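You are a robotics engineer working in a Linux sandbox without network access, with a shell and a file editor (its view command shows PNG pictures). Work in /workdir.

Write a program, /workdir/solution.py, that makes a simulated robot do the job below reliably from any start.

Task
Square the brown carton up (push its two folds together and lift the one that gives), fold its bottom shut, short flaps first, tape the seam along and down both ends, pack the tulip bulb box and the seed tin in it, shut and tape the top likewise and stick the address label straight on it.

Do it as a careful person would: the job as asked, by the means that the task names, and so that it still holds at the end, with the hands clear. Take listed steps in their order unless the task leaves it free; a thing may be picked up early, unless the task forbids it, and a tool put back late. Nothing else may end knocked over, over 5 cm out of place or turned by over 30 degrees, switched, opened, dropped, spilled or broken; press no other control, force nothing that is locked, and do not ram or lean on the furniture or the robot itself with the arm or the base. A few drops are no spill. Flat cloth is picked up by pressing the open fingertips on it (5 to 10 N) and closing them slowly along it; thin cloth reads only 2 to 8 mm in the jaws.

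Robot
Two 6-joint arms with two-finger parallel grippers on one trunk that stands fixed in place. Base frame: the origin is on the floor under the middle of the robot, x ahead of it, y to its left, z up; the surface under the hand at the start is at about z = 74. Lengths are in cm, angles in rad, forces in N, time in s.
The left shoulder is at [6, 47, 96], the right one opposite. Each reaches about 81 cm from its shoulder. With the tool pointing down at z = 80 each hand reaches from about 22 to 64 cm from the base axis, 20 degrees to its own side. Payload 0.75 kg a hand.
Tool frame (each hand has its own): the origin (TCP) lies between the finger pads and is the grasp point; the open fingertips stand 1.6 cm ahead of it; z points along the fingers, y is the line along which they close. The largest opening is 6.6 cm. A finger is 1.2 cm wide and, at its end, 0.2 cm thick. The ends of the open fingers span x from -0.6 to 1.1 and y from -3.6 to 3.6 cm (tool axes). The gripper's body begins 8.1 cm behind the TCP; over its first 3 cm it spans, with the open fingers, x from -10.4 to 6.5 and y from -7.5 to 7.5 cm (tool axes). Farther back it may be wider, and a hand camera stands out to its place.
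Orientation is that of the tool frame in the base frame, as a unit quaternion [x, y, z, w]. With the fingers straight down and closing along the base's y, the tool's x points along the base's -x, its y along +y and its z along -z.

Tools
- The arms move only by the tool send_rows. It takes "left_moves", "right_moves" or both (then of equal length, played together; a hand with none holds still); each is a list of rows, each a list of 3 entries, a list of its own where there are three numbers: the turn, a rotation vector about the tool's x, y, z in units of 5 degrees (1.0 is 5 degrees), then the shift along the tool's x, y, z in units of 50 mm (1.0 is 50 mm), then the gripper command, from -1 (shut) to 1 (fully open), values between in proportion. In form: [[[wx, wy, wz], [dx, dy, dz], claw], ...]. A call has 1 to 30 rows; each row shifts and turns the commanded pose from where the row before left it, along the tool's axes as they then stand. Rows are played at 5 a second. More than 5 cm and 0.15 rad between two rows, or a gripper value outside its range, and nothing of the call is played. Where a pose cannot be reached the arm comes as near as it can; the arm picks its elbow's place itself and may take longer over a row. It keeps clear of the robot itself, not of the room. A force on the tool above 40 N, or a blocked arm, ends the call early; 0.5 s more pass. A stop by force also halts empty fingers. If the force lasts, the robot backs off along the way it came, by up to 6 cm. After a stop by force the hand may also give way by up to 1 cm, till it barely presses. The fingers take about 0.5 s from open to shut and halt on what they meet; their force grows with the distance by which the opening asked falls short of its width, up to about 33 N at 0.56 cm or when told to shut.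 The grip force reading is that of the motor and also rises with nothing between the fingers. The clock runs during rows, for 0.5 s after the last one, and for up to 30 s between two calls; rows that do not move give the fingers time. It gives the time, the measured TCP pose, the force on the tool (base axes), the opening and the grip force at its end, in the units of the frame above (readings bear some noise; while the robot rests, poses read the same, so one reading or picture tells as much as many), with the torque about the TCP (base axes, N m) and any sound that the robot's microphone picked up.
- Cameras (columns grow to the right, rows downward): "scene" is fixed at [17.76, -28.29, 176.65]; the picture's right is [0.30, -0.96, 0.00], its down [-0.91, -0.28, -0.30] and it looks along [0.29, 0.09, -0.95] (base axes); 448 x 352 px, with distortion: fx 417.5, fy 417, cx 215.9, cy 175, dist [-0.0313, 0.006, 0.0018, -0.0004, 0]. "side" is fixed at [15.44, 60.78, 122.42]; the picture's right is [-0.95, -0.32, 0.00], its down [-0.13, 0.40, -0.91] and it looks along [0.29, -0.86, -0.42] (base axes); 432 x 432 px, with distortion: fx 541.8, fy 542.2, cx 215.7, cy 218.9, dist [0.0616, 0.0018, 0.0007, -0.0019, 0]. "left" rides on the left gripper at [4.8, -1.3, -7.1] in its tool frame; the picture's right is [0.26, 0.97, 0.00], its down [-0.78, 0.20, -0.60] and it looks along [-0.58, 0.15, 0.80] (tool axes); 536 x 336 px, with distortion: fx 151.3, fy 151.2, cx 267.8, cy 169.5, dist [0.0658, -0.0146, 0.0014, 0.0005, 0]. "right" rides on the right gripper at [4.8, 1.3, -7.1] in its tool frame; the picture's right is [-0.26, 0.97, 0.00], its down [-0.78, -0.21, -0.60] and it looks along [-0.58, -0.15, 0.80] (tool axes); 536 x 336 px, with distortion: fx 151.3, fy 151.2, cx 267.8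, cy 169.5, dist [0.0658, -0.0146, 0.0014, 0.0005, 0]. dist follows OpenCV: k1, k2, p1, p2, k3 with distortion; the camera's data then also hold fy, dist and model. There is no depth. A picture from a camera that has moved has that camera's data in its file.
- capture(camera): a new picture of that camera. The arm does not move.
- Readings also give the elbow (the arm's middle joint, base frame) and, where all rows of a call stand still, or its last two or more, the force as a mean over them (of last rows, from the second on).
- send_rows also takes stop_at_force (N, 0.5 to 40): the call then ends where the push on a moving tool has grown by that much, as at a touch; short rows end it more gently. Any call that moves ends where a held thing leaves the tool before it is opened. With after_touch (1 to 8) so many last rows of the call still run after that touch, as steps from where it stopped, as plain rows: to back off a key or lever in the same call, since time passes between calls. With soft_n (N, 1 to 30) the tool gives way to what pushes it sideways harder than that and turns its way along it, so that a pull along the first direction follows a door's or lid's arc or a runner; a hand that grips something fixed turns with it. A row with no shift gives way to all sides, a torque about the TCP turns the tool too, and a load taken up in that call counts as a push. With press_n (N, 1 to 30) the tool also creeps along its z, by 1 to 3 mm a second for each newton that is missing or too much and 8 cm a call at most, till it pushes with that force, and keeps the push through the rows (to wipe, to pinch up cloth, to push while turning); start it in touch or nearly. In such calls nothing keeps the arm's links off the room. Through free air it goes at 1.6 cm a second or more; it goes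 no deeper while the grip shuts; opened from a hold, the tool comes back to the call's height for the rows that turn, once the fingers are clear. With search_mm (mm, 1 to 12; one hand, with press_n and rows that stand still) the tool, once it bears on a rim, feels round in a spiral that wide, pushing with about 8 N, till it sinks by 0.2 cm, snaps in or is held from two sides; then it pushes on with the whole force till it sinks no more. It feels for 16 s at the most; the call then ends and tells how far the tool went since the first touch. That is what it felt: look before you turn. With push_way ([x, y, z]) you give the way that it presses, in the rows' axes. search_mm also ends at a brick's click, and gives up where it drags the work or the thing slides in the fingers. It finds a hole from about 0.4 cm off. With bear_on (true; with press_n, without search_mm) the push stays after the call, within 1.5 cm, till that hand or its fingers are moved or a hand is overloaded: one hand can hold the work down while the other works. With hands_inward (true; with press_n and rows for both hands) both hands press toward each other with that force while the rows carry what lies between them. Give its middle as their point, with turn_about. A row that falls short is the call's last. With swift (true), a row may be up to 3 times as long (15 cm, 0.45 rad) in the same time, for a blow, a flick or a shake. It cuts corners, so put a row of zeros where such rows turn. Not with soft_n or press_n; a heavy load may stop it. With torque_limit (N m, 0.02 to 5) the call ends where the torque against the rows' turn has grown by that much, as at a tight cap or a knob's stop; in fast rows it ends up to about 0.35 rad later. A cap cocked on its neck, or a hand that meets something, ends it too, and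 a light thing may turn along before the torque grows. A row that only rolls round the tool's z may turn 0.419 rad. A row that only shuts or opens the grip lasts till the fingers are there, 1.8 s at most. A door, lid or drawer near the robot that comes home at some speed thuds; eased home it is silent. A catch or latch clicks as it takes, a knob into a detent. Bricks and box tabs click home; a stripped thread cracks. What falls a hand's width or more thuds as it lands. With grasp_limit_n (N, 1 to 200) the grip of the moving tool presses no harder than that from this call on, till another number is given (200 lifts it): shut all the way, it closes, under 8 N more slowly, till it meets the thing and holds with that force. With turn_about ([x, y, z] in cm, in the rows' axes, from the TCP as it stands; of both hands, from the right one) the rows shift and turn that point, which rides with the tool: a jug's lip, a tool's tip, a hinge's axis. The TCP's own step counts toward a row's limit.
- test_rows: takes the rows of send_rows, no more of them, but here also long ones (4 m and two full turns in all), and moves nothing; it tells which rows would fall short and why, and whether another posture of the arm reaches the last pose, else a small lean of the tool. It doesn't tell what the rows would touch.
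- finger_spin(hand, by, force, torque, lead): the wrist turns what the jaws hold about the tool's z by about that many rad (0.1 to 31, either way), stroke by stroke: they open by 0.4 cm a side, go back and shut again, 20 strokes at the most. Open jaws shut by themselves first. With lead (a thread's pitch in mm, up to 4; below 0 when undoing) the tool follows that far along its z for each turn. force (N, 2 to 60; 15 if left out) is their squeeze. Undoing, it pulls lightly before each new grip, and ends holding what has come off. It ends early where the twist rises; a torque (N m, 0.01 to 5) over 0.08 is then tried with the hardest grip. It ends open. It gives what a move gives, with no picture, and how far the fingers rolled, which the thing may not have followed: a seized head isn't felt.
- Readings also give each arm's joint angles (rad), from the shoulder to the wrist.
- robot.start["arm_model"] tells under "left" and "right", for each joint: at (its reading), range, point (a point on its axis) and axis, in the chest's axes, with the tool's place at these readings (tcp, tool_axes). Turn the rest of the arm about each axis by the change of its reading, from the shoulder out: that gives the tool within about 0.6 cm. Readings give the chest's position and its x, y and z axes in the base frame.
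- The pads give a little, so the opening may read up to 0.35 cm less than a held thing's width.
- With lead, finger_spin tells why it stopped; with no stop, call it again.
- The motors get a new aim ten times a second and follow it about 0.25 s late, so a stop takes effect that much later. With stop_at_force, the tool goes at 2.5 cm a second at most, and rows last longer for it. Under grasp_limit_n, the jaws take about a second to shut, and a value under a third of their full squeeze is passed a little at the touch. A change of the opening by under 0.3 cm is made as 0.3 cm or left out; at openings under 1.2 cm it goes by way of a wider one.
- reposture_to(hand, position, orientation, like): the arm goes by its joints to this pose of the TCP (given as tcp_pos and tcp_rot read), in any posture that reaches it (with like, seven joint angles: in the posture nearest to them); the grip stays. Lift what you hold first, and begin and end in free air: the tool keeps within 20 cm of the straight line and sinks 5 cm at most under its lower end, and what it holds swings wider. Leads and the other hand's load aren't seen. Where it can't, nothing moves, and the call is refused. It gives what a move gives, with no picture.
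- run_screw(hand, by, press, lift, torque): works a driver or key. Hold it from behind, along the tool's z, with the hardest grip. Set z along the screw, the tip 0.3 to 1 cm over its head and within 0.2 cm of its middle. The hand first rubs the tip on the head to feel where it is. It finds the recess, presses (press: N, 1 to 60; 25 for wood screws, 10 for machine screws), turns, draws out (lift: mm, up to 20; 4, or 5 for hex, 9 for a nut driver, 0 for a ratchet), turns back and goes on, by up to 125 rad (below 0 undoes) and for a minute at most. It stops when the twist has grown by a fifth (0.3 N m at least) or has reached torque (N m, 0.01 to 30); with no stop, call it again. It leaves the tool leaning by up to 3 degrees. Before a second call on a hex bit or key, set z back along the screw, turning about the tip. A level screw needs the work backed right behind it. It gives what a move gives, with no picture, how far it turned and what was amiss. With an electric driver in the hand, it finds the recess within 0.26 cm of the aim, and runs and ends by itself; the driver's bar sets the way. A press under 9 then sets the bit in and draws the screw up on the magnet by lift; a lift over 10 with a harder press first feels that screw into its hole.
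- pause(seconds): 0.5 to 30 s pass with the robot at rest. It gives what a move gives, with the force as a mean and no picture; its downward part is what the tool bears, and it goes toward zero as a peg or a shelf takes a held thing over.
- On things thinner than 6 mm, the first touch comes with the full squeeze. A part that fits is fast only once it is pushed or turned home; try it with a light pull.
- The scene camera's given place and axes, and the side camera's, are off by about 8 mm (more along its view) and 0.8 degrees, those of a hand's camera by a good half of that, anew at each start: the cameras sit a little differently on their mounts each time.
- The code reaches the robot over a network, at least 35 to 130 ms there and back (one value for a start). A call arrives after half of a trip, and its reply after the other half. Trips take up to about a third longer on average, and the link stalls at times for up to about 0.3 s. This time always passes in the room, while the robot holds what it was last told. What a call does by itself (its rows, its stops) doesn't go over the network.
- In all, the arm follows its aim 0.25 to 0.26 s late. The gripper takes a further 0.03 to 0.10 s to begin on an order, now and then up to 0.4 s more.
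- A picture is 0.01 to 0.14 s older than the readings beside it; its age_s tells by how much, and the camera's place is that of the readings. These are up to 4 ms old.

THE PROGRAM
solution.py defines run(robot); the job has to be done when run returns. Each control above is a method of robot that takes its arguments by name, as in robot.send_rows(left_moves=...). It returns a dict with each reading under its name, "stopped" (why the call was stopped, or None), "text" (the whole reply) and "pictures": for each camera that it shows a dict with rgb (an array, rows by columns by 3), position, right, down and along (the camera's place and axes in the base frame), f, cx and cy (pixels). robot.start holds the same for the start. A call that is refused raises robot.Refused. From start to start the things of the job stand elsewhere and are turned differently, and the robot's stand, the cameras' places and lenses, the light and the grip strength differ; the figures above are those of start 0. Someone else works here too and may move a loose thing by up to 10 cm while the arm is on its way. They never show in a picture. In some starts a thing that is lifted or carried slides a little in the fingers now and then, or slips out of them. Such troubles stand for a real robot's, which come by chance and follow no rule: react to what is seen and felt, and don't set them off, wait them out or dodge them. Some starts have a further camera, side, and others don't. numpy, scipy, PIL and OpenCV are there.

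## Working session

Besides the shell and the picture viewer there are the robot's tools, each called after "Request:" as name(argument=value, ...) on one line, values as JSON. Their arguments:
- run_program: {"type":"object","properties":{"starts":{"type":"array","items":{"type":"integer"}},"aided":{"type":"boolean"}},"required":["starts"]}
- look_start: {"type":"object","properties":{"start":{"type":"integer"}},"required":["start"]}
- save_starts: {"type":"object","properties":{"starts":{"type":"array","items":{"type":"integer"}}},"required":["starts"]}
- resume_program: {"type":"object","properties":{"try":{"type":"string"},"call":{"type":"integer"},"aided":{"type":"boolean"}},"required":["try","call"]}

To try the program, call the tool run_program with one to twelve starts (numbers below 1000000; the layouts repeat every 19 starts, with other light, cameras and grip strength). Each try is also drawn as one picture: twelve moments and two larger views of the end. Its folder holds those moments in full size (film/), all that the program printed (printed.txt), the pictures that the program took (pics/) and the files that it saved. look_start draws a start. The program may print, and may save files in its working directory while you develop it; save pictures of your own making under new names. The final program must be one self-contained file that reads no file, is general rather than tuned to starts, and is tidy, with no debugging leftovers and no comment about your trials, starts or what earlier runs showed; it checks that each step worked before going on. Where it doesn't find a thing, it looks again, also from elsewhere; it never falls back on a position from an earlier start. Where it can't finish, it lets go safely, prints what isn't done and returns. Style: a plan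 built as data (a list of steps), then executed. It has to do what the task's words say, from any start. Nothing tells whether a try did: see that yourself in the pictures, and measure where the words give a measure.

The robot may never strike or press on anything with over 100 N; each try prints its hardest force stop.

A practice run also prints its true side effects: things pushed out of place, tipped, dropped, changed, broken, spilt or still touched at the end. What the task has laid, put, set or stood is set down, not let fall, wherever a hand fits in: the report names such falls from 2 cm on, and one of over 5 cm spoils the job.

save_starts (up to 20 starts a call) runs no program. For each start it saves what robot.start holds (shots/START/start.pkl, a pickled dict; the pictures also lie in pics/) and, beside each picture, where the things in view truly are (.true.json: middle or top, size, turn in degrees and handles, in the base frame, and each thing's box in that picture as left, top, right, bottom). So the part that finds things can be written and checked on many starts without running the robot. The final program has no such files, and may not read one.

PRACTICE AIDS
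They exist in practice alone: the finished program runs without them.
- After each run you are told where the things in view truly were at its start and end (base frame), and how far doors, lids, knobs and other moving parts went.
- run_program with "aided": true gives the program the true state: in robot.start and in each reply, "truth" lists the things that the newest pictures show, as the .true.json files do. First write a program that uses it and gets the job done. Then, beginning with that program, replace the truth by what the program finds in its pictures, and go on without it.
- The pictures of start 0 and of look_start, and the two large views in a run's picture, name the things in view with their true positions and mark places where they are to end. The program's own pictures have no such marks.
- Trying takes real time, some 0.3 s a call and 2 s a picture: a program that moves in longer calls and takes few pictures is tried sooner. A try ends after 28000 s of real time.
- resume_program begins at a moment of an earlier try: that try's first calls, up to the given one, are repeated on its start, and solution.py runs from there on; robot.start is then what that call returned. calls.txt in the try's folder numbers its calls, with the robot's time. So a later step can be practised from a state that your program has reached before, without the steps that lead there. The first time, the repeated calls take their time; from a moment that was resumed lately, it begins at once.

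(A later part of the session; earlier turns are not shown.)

```bash
cd /workdir && ls && cat e.py
```

```text
a1.py
a2.py
a3.py
a4.py
a5.py
body.py
core.py
dev.py
e.py
e_flaps.py
e_long.py
e_spread.py
e_square.py
e_stand.py
fv.py
lay.py
lib0.py
mk.py
mock.py
mock2.py
pics
reg.py
runs
shots
solution.py
src
start0
sv.py
t1.py
t2.py
tools_m.py
v
vt.py
S=lambda x:np.sin(rad(x)); Cs=lambda x:np.cos(rad(x))
def arc(phi,rr,off): return rr*S(phi)-off*Cs(phi), rr*Cs(phi)+off*S(phi)
@safe
def run(robot):
    job=restore(robot); rig=job.rig; r=rig.robot
    c=vec(38.2,-13.35,86.6); yaw=-63; e=heading(yaw); a=heading(yaw+90); top=c+5.15*Z
    def P(s,phi,off=0.4,up=0):
        x,z=arc(phi,np.interp(phi,(30,75,135,160),(6.3,4.0,3.5,3.3)),off); R=aim(yaw+90+90*s-(25 if s<0 else 0),np.interp(phi,(45,100),(20,25)) if s<0 else np.interp(phi,(110,150),(60,78)),-90)
        return tip(c+s*(10.68-x)*e+(0.5*s)*a+(4.75+z+up)*Z,R)
    V=lambda z:tip(top-2.7*a+z*Z,aim(yaw+180,90,-90))
    rig.left.grip=rig.right.grip=-1
    rig.fly(left=[P(-1,45,1,8),P(-1,100)],right=[P(1,45,1,10),P(1,150),V(6),V(-2)]); rig.move(left=P(-1,45,1,1),right=P(1,45,1,1)); rig.settle(*HANDS,within=0.25)
    rig.move(step=1,left=[P(-1,min(p,100)) for p in range(60,151,15)],right=[P(1,p) for p in range(60,151,15)],hold=15,push={'left':-4*Z})
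    rig.move(left=P(-1,80),push={'left':-2*Z}); rig.move(right=[P(1,120),P(1,90,1.5),P(1,70,2,1),V(5),V(2)]); rig.settle('right'); state(job,'scene')
    rig.move(right=V(-0.6),step=1); rig.settle('right')
    rig.jaws(right=3.6/3.3-1); last=rig.right.width
    for w in np.arange(3.92,6.6,0.32):
        rig.jaws(right=w/3.3-1,rows=1); print(rig.right.width,end='; ')
        if rig.right.width-last<0.17: break
        last=rig.right.width
    w=rig.right.width; rig.jaws(right=(w-0.35)/3.3-1,rows=1); rig.jaws(right=(w+0.08)/3.3-1,rows=1)
    rig.move(right=V(-2.2),step=0.5,hold=1,push={'right':-3*Z}); show(job,'right')
    rig.move(left=[P(-1,80,1.2),shifted(P(-1,80,1.7),-8*e)],push={'left':0*Z}); state(job,'scene'); ck(job,'spread')
    def lg(phi,off=0.5,up=0):
        x,z=arc(phi,np.interp(phi,(30,90),(6.2,4.8)),off); return tip(top-5.2*e+(7.68-x)*a+(z+up)*Z,aim(yaw-27,26,0))
    rig.move(left=[shifted(lg(0,2.5,0),-12*e),shifted(lg(0,2.5),-3*e),lg(0,2)]); rig.settle('left'); rig.move(left=lg(0))
    for p in (20,45,70,90):
        rig.move(left=lg(p),step=0.7,push={'left':4.5*(-Cs(p)*a-S(p)*Z)}); show(job,'left'); state(job,'scene')
    rig.stay('left',rows=2,push={'left':-9*Z})
    rig.jaws(right=-0.5,rows=2); Q=rig.right.target; rig.move(right=[shifted(Q,2*Z),shifted(Q,5*Z-0.5*a),shifted(Q,14*Z+8*e)],step=1.5,push={'right':0*Z}); show(job,'left')
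    if not MOCK: c,yaw=carton(job); e=heading(yaw); a=heading(yaw+90); top=c+5.15*Z
    ck(job,'far')
    def nr(phi,off=0.4,up=0):
        x,z=arc(phi,np.interp(phi,(10,90),(6.5,5)),off); return tip(top-3*e-(7.68-x)*a+(z+up)*Z,aim(yaw+75,45,-90))
    rig.right.grip=-1; rig.fly(right=[shifted(nr(0,3),10*Z+5*e),nr(0,2),nr(90)]); rig.move(right=nr(0,2)); rig.settle('right'); rig.move(right=nr(0))
    L=rig.left.target
    for p in (20,45,70,90):
        rig.move(left=L,right=nr(p),step=0.7,push={'left':-12*Z-2.5*Cs(p)*a,'right':4*(Cs(p)*a-S(p)*Z)}); state(job,'scene')
    show(job,*HANDS); ck(job,'both')
```

```bash
cd /workdir && cat src/10_geometry.py src/20_rig.py && cat dev.py mk.py
```

```text
"""Pack a carton with two soft arms: square it, shut and tape it, fill it, label it.

Lengths are in cm, forces in N; angles are in degrees wherever a pose is written down.
"""
import re
from collections import namedtuple

import cv2
import numpy as np
from scipy import ndimage
from scipy.optimize import least_squares
from scipy.spatial.transform import Rotation

# ---------------------------------------------------------------- geometry

X, Y, Z = np.eye(3)
rad, deg, norm = np.radians, np.degrees, np.linalg.norm
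HANDS = ("left", "right")
TABLE = 74.0
FINGERTIP = 1.6  # how far the fingertips stand ahead of the TCP

Pose = namedtuple("Pose", "p R")


class Trouble(Exception):
    """A step did not work."""


class Stopped(Trouble):
    """The robot ended a move early."""


def vec(*values):
    return np.array(values, float)


def unit(v):
    return np.asarray(v, float) / norm(v)


def skew(v):
    return np.cross(np.eye(3), v)


def rot(rotvec):
    return cv2.Rodrigues(np.asarray(rotvec, float))[0]


def rotvec(R):
    return Rotation.from_matrix(R).as_rotvec()


def turn(axis, degrees):
    return rot(rad(degrees) * axis)


def heading(azimuth):
    return vec(np.cos(rad(azimuth)), np.sin(rad(azimuth)), 0)


def azimuth(v):
    return deg(np.arctan2(v[1], v[0]))


def wrap(angle, period=360.0):
    return (angle + period / 2) % period - period / 2


def aim(az, pitch, roll=0.0):
    """Tool pointing along az, pitch below level; at roll 0 the jaws close level, bulky side up."""
    return turn(Z, az) @ turn(Y, 90 + pitch) @ turn(Z, roll)


def frame(z, x):
    z = unit(z)
    x = unit(x - z * (x @ z))
    return np.column_stack([x, np.cross(z, x), z])


def tip(p, R):
    """The TCP pose that puts the middle of the fingertips at p."""
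    return Pose(p - FINGERTIP * R[:, 2], R)


def tip_of(pose):
    return pose.p + FINGERTIP * pose.R[:, 2]


def shifted(pose, by):
    return Pose(pose.p + by, pose.R)


def between(a, b, s):
    return Pose(a.p + s * (b.p - a.p), a.R @ rot(s * rotvec(a.R.T @ b.R)))


def gap(a, b):
    """Distance (cm) and angle (rad) between two poses."""
    return norm(b.p - a.p), norm(rotvec(a.R.T @ b.R))


# ---------------------------------------------------------------- kinematics

SHOULDER = {"left": vec(6, 47, 96), "right": vec(6, -47, 96)}
JOINT_SIGN = {"left": vec(-1, 1, 1, -1, 1, -1), "right": np.ones(6)}
JOINT_LOW = vec(-3.054, -1.815, 0.35, -3.054, -1.832, -3.054)
JOINT_HIGH = vec(3.054, 1.221, 3.106, 3.054, 2.199, 3.054)
UPPER_ARM, FOREARM, HAND = vec(5.955, 0, 30), 30.0, 20.0
STIFFNESS = vec(43, 265, 227, 10.4, 37.1, 10.4)  # N m / rad
FRICTION = rad(vec(0.1, 0.75, 0.55, 0.2, 0.25, 0.2))  # how far a joint rests short of its aim
SAG = rad(vec(0, 0.9, 0.5, 0, 0, 0))


def chain(hand, q):
    """The tool's pose and each joint's point and axis."""
    p, R, joints = SHOULDER[hand], np.eye(3), []
    links = (0 * X, UPPER_ARM, FOREARM * X, 0 * X, 0 * X, HAND * X)
    for axis, angle, link in zip((Z, Y, Y, X, Y, X), q - vec(0, 0, np.pi / 2, 0, 0, 0), links):
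        joints.append((p, R @ axis))
        R = R @ rot(angle * axis)
        p = p + R @ link
    return Pose(p, R @ turn(Y, 90)), joints


def forward(hand, q):
    return chain(hand, q)[0]


def jacobian(hand, q):
    pose, joints = chain(hand, q)
    return np.column_stack([np.r_[skew(axis) @ (pose.p - p), axis] for p, axis in joints])


def postures(hand, pose):
    """Both sets of joint angles that give this pose; none if it is out of reach."""
    w = pose.p - HAND * pose.R[:, 2] - SHOULDER[hand]
    upper, bend, d = norm(UPPER_ARM), np.arctan2(UPPER_ARM[0], UPPER_ARM[2]), norm(w)
    if not 8 < d < upper + FOREARM:
        return []
    q0 = np.arctan2(w[1], w[0])
    q1 = np.arctan2(norm(w[:2]), w[2]) - np.arccos((upper**2 + d**2 - FOREARM**2) / (2 * upper * d)) - bend
    q2 = np.pi + bend - np.arccos((upper**2 + FOREARM**2 - d**2) / (2 * upper * FOREARM))
    M = (rot(q0 * Z) @ rot((q1 + q2 - np.pi / 2) * Y)).T @ pose.R @ turn(Y, -90)
    q3, q4, q5 = np.arctan2(M[1, 0], -M[2, 0]), np.arccos(np.clip(M[0, 0], -1, 1)), np.arctan2(M[0, 1], M[0, 2])
    flip = wrap(vec(q3, q5) + np.pi, 2 * np.pi)
    return [vec(q0, q1, q2, q3, q4, q5), vec(q0, q1, q2, flip[0], -q4, flip[1])]


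def inverse(hand, pose, near):
    """The joint angles for this pose that follow on from near, or None."""
    found = [near + wrap(q - near, 2 * np.pi) for q in postures(hand, pose)]
    return min(found, key=lambda q: np.abs(q - near).sum(), default=None)


def room(q):
    """How far (rad) the nearest joint limit is, or the straight wrist, where the arm loses an axis."""
    return -9.0 if q is None else min((q - JOINT_LOW).min(), (JOINT_HIGH - q).min(), abs(q[4]) - 0.1)


# ---------------------------------------------------------------- moving the arms

class Arm:
    """One arm: what calibration found out about it, and what it was last told."""

    def __init__(self, hand, reading):
        self.hand = hand
        self.offset = np.zeros(6)  # true joint angles less their readings
        self.base = np.zeros(3)  # shift of the whole arm
        self.mount = np.zeros(6)  # shift and turn of its camera, in the camera's axes
        self.grip = 1.0
        self.push = np.zeros(3)  # force that the tool is to exert, a load's weight included
        self.adrift = True  # in a posture that straight moves may not get out of
        self.restart(reading)

    def restart(self, reading):
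        """Take up from where the arm has come to rest."""
        self.read(reading)
        self.goal, self.sent = self.q.copy(), forward(self.hand, self.q)
        self.drag, self.trim = np.zeros(6), np.zeros(6)

    def read(self, reading):
        self.q = np.delete(reading[self.hand + "_joint angles"], 2) * JOINT_SIGN[self.hand]
        self.force = vec(*reading[self.hand + "_ft_force"])
        self.width = reading[self.hand + "_gripper_width"]

    def true(self, q):
        return shifted(forward(self.hand, q + self.offset), self.base)

    @property
    def pose(self):
        return self.true(self.q)

    @property
    def target(self):
        return self.true(self.goal)

    def solve(self, pose, near):
        q = inverse(self.hand, shifted(pose, -self.base), near + self.offset)
        return None if q is None else q - self.offset

    def leeway(self, q, path):
        """The least room to the joint limits along a path begun in posture q."""
        least = room(q)
        for a, b in zip(path, path[1:]):
            count = int(max(vec(*gap(a, b)) / (3, 0.1))) + 1
            for i in range(1, count + 1):
                before, q = q, self.solve(between(a, b, i / count), q)
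                if q is None:
                    return -9.0
                least = min(least, room(q), 0.6 - np.abs(q - before).max())
        return least

    def posture(self, path):
        """The leeway and joint angles of the best posture to begin a path in."""
        options = [q - self.offset for q in postures(self.hand, shifted(path[0], -self.base))]
        rated = [(self.leeway(q, path), q) for q in options]
        return max(rated, key=lambda r: min(r[0], 0.15) - 0.01 * np.abs(r[1] - self.goal).sum(), default=(-9.0, None))

    def order(self, goal):
        """The pose to command so that the joints get to goal, given friction and the push."""
        self.drag = np.clip(self.drag + (goal - self.goal) / FRICTION.clip(rad(0.2)), -1, 1)
        self.goal = goal
        give = jacobian(self.hand, goal)[:3].T @ self.push / 100 / STIFFNESS
        q = goal - SAG + FRICTION * self.drag + self.trim + give
        return forward(self.hand, np.clip(q, JOINT_LOW + 0.005, JOINT_HIGH - 0.005))

    def row(self, pose, grip):
        before = self.sent
        self.sent = pose = between(before, pose, 1 / max(1, *vec(*gap(before, pose)) / (4.95, 0.149)))
        spin, shift = rotvec(before.R.T @ pose.R), before.R.T @ (pose.p - before.p)
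        return [(spin / rad(5)).tolist(), (shift / 5).tolist(), float(np.clip(grip, -1, 1))]


class Rig:
    """Moves both arms through true poses."""

    def __init__(self, robot):
        self.robot = robot
        self.arms = {hand: Arm(hand, robot.start) for hand in HANDS}
        self.left, self.right = self.arms.values()

    def note(self, reading, hands):
        for arm in self.arms.values():
            arm.read(reading)
        if reading["stopped"]:
            for hand in hands:
                self.arms[hand].restart(reading)
            raise Stopped(reading["stopped"])

    def send(self, orders, **options):
        """Command equally long lists of (pose, grip); take up again after a row that fell a little short."""
        done, count, misses = 0, min(map(len, orders.values())), 0
        while done < count:
            batch = {hand: orders[hand][done:done + 30] for hand in orders}
            moves = {hand + "_moves": [self.arms[hand].row(*order) for order in batch[hand]] for hand in batch}
            reading = self.robot.send_rows(**moves, **options)
            self.note(reading, batch)
            short = re.findall(r"(left|right) hand out of reach.*?row (\d+)", reading["text"])
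            played = min([int(row) for _, row in short] + [30, count - done])
            for hand in batch if short else ():
                self.arms[hand].sent = batch[hand][played - 1][0]
            for hand, _ in short:
                self.arms[hand].sent, self.arms[hand].adrift = forward(hand, self.arms[hand].q), True
            done, misses = done + played, misses + bool(short)
            if misses > 4 or any(gap(self.arms[hand].sent, batch[hand][played - 1][0])[0] > 4 for hand, _ in short):
                for arm in map(self.arms.get, batch):
                    arm.goal = arm.q.copy()
                raise Stopped(f"the {short[0][0]} hand fell short")

    def play(self, tracks, hold=0, push=None, grip=None, **options):
        """Play equally long lists of joint angles, changing over to the given pushes and grips on the way."""
        arms = [self.arms[hand] for hand in tracks]
        orders, count = {arm.hand: [(arm.sent, arm.grip)] for arm in arms}, len(tracks[arms[0].hand])
        for i in range(count):
            for arm in arms:
                arm.push = arm.push + ((push or {}).get(arm.hand, arm.push) - arm.push) / (count - i)
                arm.grip = arm.grip + ((grip or {}).get(arm.hand, arm.grip) - arm.grip) / (count - i)
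            legs = [(orders[arm.hand][-1][0], arm.order(tracks[arm.hand][i])) for arm in arms]
            parts = int(max(max(vec(*gap(*leg)) / (4.9, 0.147)) for leg in legs)) + 1
            for arm, leg in zip(arms, legs):
                orders[arm.hand] += [(between(*leg, (k + 1) / parts), arm.grip) for k in range(parts)]
        self.send({hand: rows[1:] + rows[-1:] * hold for hand, rows in orders.items()}, **options)

    def move(self, step=3.0, swing=0.11, left=None, right=None, **options):
        """Go straight through a pose or list of poses, by step cm and swing rad a row at most."""
        paths = {hand: [self.arms[hand].target] + ([path] if isinstance(path, Pose) else list(path))
                 for hand, path in zip(HANDS, (left, right)) if path is not None}
        tracks = {hand: [self.arms[hand].goal] for hand in paths}
        for i in range(min(map(len, paths.values())) - 1):
            count = int(max(max(vec(*gap(*path[i:i + 2])) / (step, swing)) for path in paths.values()) + 0.999)
            for hand, path in paths.items():
                for k in range(max(count, 1)):
                    q = self.arms[hand].solve(between(*path[i:i + 2], (k + 1) / max(count, 1)), tracks[hand][-1])
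                    if room(q) < 0:
                        raise Trouble(f"the {hand} hand cannot reach {path[i + 1].p.round()}")
                    tracks[hand].append(q)
        self.play({hand: track[1:] for hand, track in tracks.items()}, **options)

    def swing(self, **goals):
        """Go by the joints to these angles."""
        tracks = {}
        for hand, q in goals.items():
            arm = self.arms[hand]
            arm.trim = np.zeros(6)
            if arm.adrift or q[4] * arm.goal[4] < 0:
                self.reposture(arm, q)
            else:
                tracks[hand] = (arm.goal, q)
        if tracks:
            count = 1
            for hand, (a, b) in tracks.items():
                way = [forward(hand, q) for q in np.linspace(a, b, 9)]
                need = [8 * max(vec(*gap(*leg)) / (4.4, 0.135)) for leg in zip(way, way[1:])]
                count = max(count, int(max(*need, np.abs(b - a).max() / 0.2)) + 1)
            self.play({hand: np.linspace(a, b, count + 1)[1:] for hand, (a, b) in tracks.items()})

    def reposture(self, arm, q):
        arm.sent = arm.order(q)
        try:
            reading = self.robot.reposture_to(
                hand=arm.hand, position=arm.sent.p.tolist(),
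                orientation=Rotation.from_matrix(arm.sent.R).as_quat().tolist(),
                like=np.insert(q * JOINT_SIGN[arm.hand], 2, 0).tolist())
        except self.robot.Refused as refusal:
            arm.restart(self.robot.pause(seconds=0.5))
            raise Trouble(f"the {arm.hand} arm cannot change its posture: {refusal}") from None
        arm.adrift = False
        self.note(reading, [arm.hand])

    def fly(self, **paths):
        """Go by the joints to the first pose of each path, in a posture that can follow the rest."""
        goals = {}
        for hand, path in paths.items():
            path = [path] if isinstance(path, Pose) else list(path)
            leeway, goals[hand] = self.arms[hand].posture(path)
            if leeway < 0:
                raise Trouble(f"the {hand} hand cannot work at {path[0].p.round()}")
        self.swing(**goals)

    def touch(self, hand, goal, force=5):
        """Feel the way toward goal; tell whether the tool met something."""
        try:
            self.move(step=0.25, stop_at_force=force, **{hand: goal})
        except Stopped:
            return True
        return False

    def stay(self, *hands, rows=1, **options):
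        self.play({hand: [self.arms[hand].goal] * rows for hand in hands}, **options)

    def jaws(self, rows=3, limit=None, **grips):
        for hand, grip in grips.items():
            self.arms[hand].grip = grip
        self.stay(*grips, rows=rows, **({} if limit is None else {"grasp_limit_n": limit}))

    def settle(self, *hands, within=0.15, tries=3):
        """In free air, take out what friction has left of the last move."""
        for _ in range(tries):
            off = [hand for hand in hands if gap(self.arms[hand].pose, self.arms[hand].target)[0] > within]
            if not off:
                return
            for arm in map(self.arms.get, off):
                error = arm.goal - arm.q
                way = np.where(np.abs(error) > rad(0.08), np.sign(error), 0)
                arm.drag = np.where(way != 0, way, arm.drag)
                arm.trim = np.clip(arm.trim + 0.8 * error * np.abs(way), -rad(1.5), rad(1.5))
            self.stay(*off, rows=2)
# ---------------- development harness (not part of the final program)
import warnings; warnings.simplefilter("ignore")
import os,pickle,base64,zlib,time,traceback
np.set_printoptions(suppress=True,precision=2,linewidth=200)
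MOCK=bool(os.environ.get('MOCK'))
class Proxy:
    def __init__(s,robot,n=0): s.r=robot; s.n=n; s.start=robot.start; s.Refused=robot.Refused; s.truth={}; s.all={}; s.t=0; s.log=[]; s.note(robot.start)
    def note(s,r):
        if isinstance(r.get('truth'),list) and r['truth']: s.truth={t['name']:t for t in r['truth']}; s.all.update(s.truth)
        if 'left_tcp_pos' in r: s.last=r; s.t=r.get('t',0)
    def __getattr__(s,k):
        if k.startswith('__') or k=='r': raise AttributeError(k)
        def f(**kw):
            s.n+=1; r=getattr(s.r,k)(**kw); s.note(r)
            ex=[l[:260] for l in r.get('text','').split('\n') if l.strip() and not l.startswith(('t:','left_','right_','left joints','right joints','chest ','truth','picture'))] if k!='capture' else []
            if ex: print('  [',s.n,ex,']')
            return r
        return f
    def __getstate__(s): return {'n':s.n,'all':s.all,'last':{k:v for k,v in s.last.items() if k!='pictures'}}
def ck(job,name):
    if MOCK: return
    pickle.dump(job,open(f'ck_{name}.pkl','wb')) if False else open(f'ck_{name}.bin','wb').write(zlib.compress(dumps(job)))
    print(f'== {name} call {job.rig.robot.n} t {job.rig.robot.t}')
class _P(pickle.Pickler):
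    def persistent_id(s,o):
        if isinstance(o,type) and globals().get(o.__name__) is o and o.__module__==__name__: return o.__name__
class _U(pickle.Unpickler):
    def persistent_load(s,n): return globals()[n]
def dumps(o):
    import io; f=io.BytesIO(); _P(f).dump(o); return f.getvalue()
def restore(robot):
    import io; job=_U(io.BytesIO(zlib.decompress(base64.b64decode(SAVED)))).load(); old=job.rig.robot.__dict__
    if MOCK: robot.load(old['last'],old['all'],{h:a.sent for h,a in job.rig.arms.items()})
    job.rig.robot=Proxy(robot,old['n']); job.rig.robot.all={**old['all'],**job.rig.robot.all}; job.rig.robot.last=old['last']; return job
def show(job,*hands,tag=''):
    for h in hands:
        a=job.rig.arms[h]; p,t=a.pose,a.target
        print(f' {tag}{h[0]} tip',tip_of(t).round(1),'err',(tip_of(p)-tip_of(t)).round(2),deg(rotvec(p.R@t.R.T)).round(1),'F',a.force.round(0),'w',a.width)
def tbox(T):
    T={k[13:]:v for k,v in T.items() if k.startswith('brown carton')}
    ax=lambda **S:unit(sum(s*vec(*T[n.replace('_',' ')]['axis']) for n,s in S.items() if n.replace('_',' ') in T))
    a=ax(left_wall=-1,right_wall=-1,back_wall=-1)
    e=ax(front_bottom_flap=-1,back_bottom_flap=1,front_top_flap=1,back_top_flap=-1)
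    u=ax(left_bottom_flap=1,right_bottom_flap=-1,left_top_flap=-1,right_top_flap=1)
    c=np.mean([vec(*T[n]['centre'])+d for n,d in (('left wall',10.68*e),('right wall',-10.68*e),('back wall',-7.68*u),('',7.68*u)) if n in T],0)
    e=unit(e-a*(a@e)); return c,np.column_stack([e,a,np.cross(e,a)]),deg(np.arccos(e@u))
def state(job,*cams,tag=''):
    r=job.rig.robot; T={}
    for c in cams or ('scene','side'): r.truth={}; r.capture(camera=c); T.update(r.truth)
    r.truth=T
    s=' '.join(f"{n[13:].replace(' wall','W').replace(' bottom flap','B').replace(' top flap','T')}={t['now']:.0f}" for n,t in sorted(T.items()) if "now" in t and (abs(t["now"])>2.5 or "wall" in n) and n[13:] not in ("back wall","right wall"))
    try: c,R,th=tbox(T); s+=f" c={c.round(1)} yaw={azimuth(R[:,0]):.0f} ez={R[2,0]:.2f} a={R[:,1].round(2)}"
    except Exception: pass
    print('   ',tag,s); return T
class Job: pass
def boot(robot):
    job=Job(); job.rig=rig=Rig(Proxy(robot)); job.eyes=eyes=Eyes(rig); rig.swing(**PARK); rig.robot.capture(camera='scene')
    V=eyes.survey('left')+eyes.survey('right')
    if not MOCK: eyes.calibrate(V)
    rig.robot.capture(camera='scene'); ck(job,'cal'); return job
def gun_true(job,cam='right'):
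    r=job.rig.robot; r.capture(camera=cam); g=r.all['red tape gun']; P=job.rig.right.pose; v=P.R[:,1]; h=vec(*g['handles'][0])
    if MOCK: return Pose(vec(0,0,1.3),turn(Y,-90+20))
    d=vec(*g['centre'])-h; u=unit(d-v*(v@d)); G=np.column_stack([u,v,np.cross(u,v)]); rel=Pose(P.R.T@(h-P.p),P.R.T@G)
    print('  gun in hand',rel.p.round(2),'beta',deg(np.arctan2(-rel.R[2,2],rel.R[2,0])).round(1),'dv',(v@d).round(2),'tilt',g['tilt']); return rel
def gun_at(roller,t,phi):
    u=-np.cos(rad(phi))*Z+np.sin(rad(phi))*t; v=-np.sin(rad(phi))*Z-np.cos(rad(phi))*t
    return Pose(roller-23.45*u+3.27*v,np.column_stack([u,v,np.cross(u,v)]))
def holding(g,rel): R=g.R@rel.R.T; return Pose(g.p-R@rel.p,R)
def safe(f):
    def run(robot):
        try: f(robot)
        except Exception as e:
            if MOCK: raise
            print('FAIL',repr(e)[:200],[l.lineno for l in traceback.extract_tb(e.__traceback__)][1:3],traceback.extract_tb(e.__traceback__)[1].line[:70])
    return run
def cage(H,e,th,R,pitch=65,sink=0):
    n=np.sin(rad(pitch))*e-np.cos(rad(pitch))*Z
    F=H+(15.35*np.cos(rad(th))+0.15)*e; F[2]=TABLE+0.35+15.35*np.sin(rad(th))-sink
    su=6.6*(np.sin(rad(pitch))+np.cos(rad(pitch))/np.tan(rad(max(th,pitch))))
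    return tip(F-su*e+3.3*n,R)

def carton(job,*cams):
    state(job,*(cams or ('scene',))); T=job.rig.robot.all
    th=rad(T['brown carton left wall']['now']); w=T['brown carton']; yaw=w['yaw']; c=vec(*w['centre']); u=heading(yaw+90); u*=np.sign(u@(vec(*T['brown carton inside']['top'])-c))
    c=c+7.68*(np.cos(th)*heading(yaw)+np.sin(th)*u); print('   box',c.round(1),yaw,deg(th).round()); return (vec(38,-14,86.55),-65) if MOCK else (c,yaw)
# mk.py EXP [RUN CKNAME] : build solution.py from src/*.py + dev.py + EXP; dry-run it
import sys,glob,base64,subprocess,os
s=''.join(open(f).read() for f in sorted(glob.glob('src/[0-8]*.py')))+open('dev.py').read(); a=sys.argv[2:]
if len(a)==2:
    d=glob.glob(f'runs/{int(a[0]):03d}_*' if a[0].isdigit() else f'runs/{a[0]}')[0]
    s+=f"SAVED={base64.b64encode(open(f'{d}/ck_{a[1]}.bin','rb').read())!r}\n"
    print(os.path.basename(d),[l for l in open(d+'/printed.txt') if l.startswith(f'== {a[1]} ')][-1:])
open('solution.py','w').write(s+open(sys.argv[1]).read())
os.environ['EXP']=sys.argv[1]; subprocess.run(['python3','mock2.py',a[0] if len(a)==1 else '0'])
```

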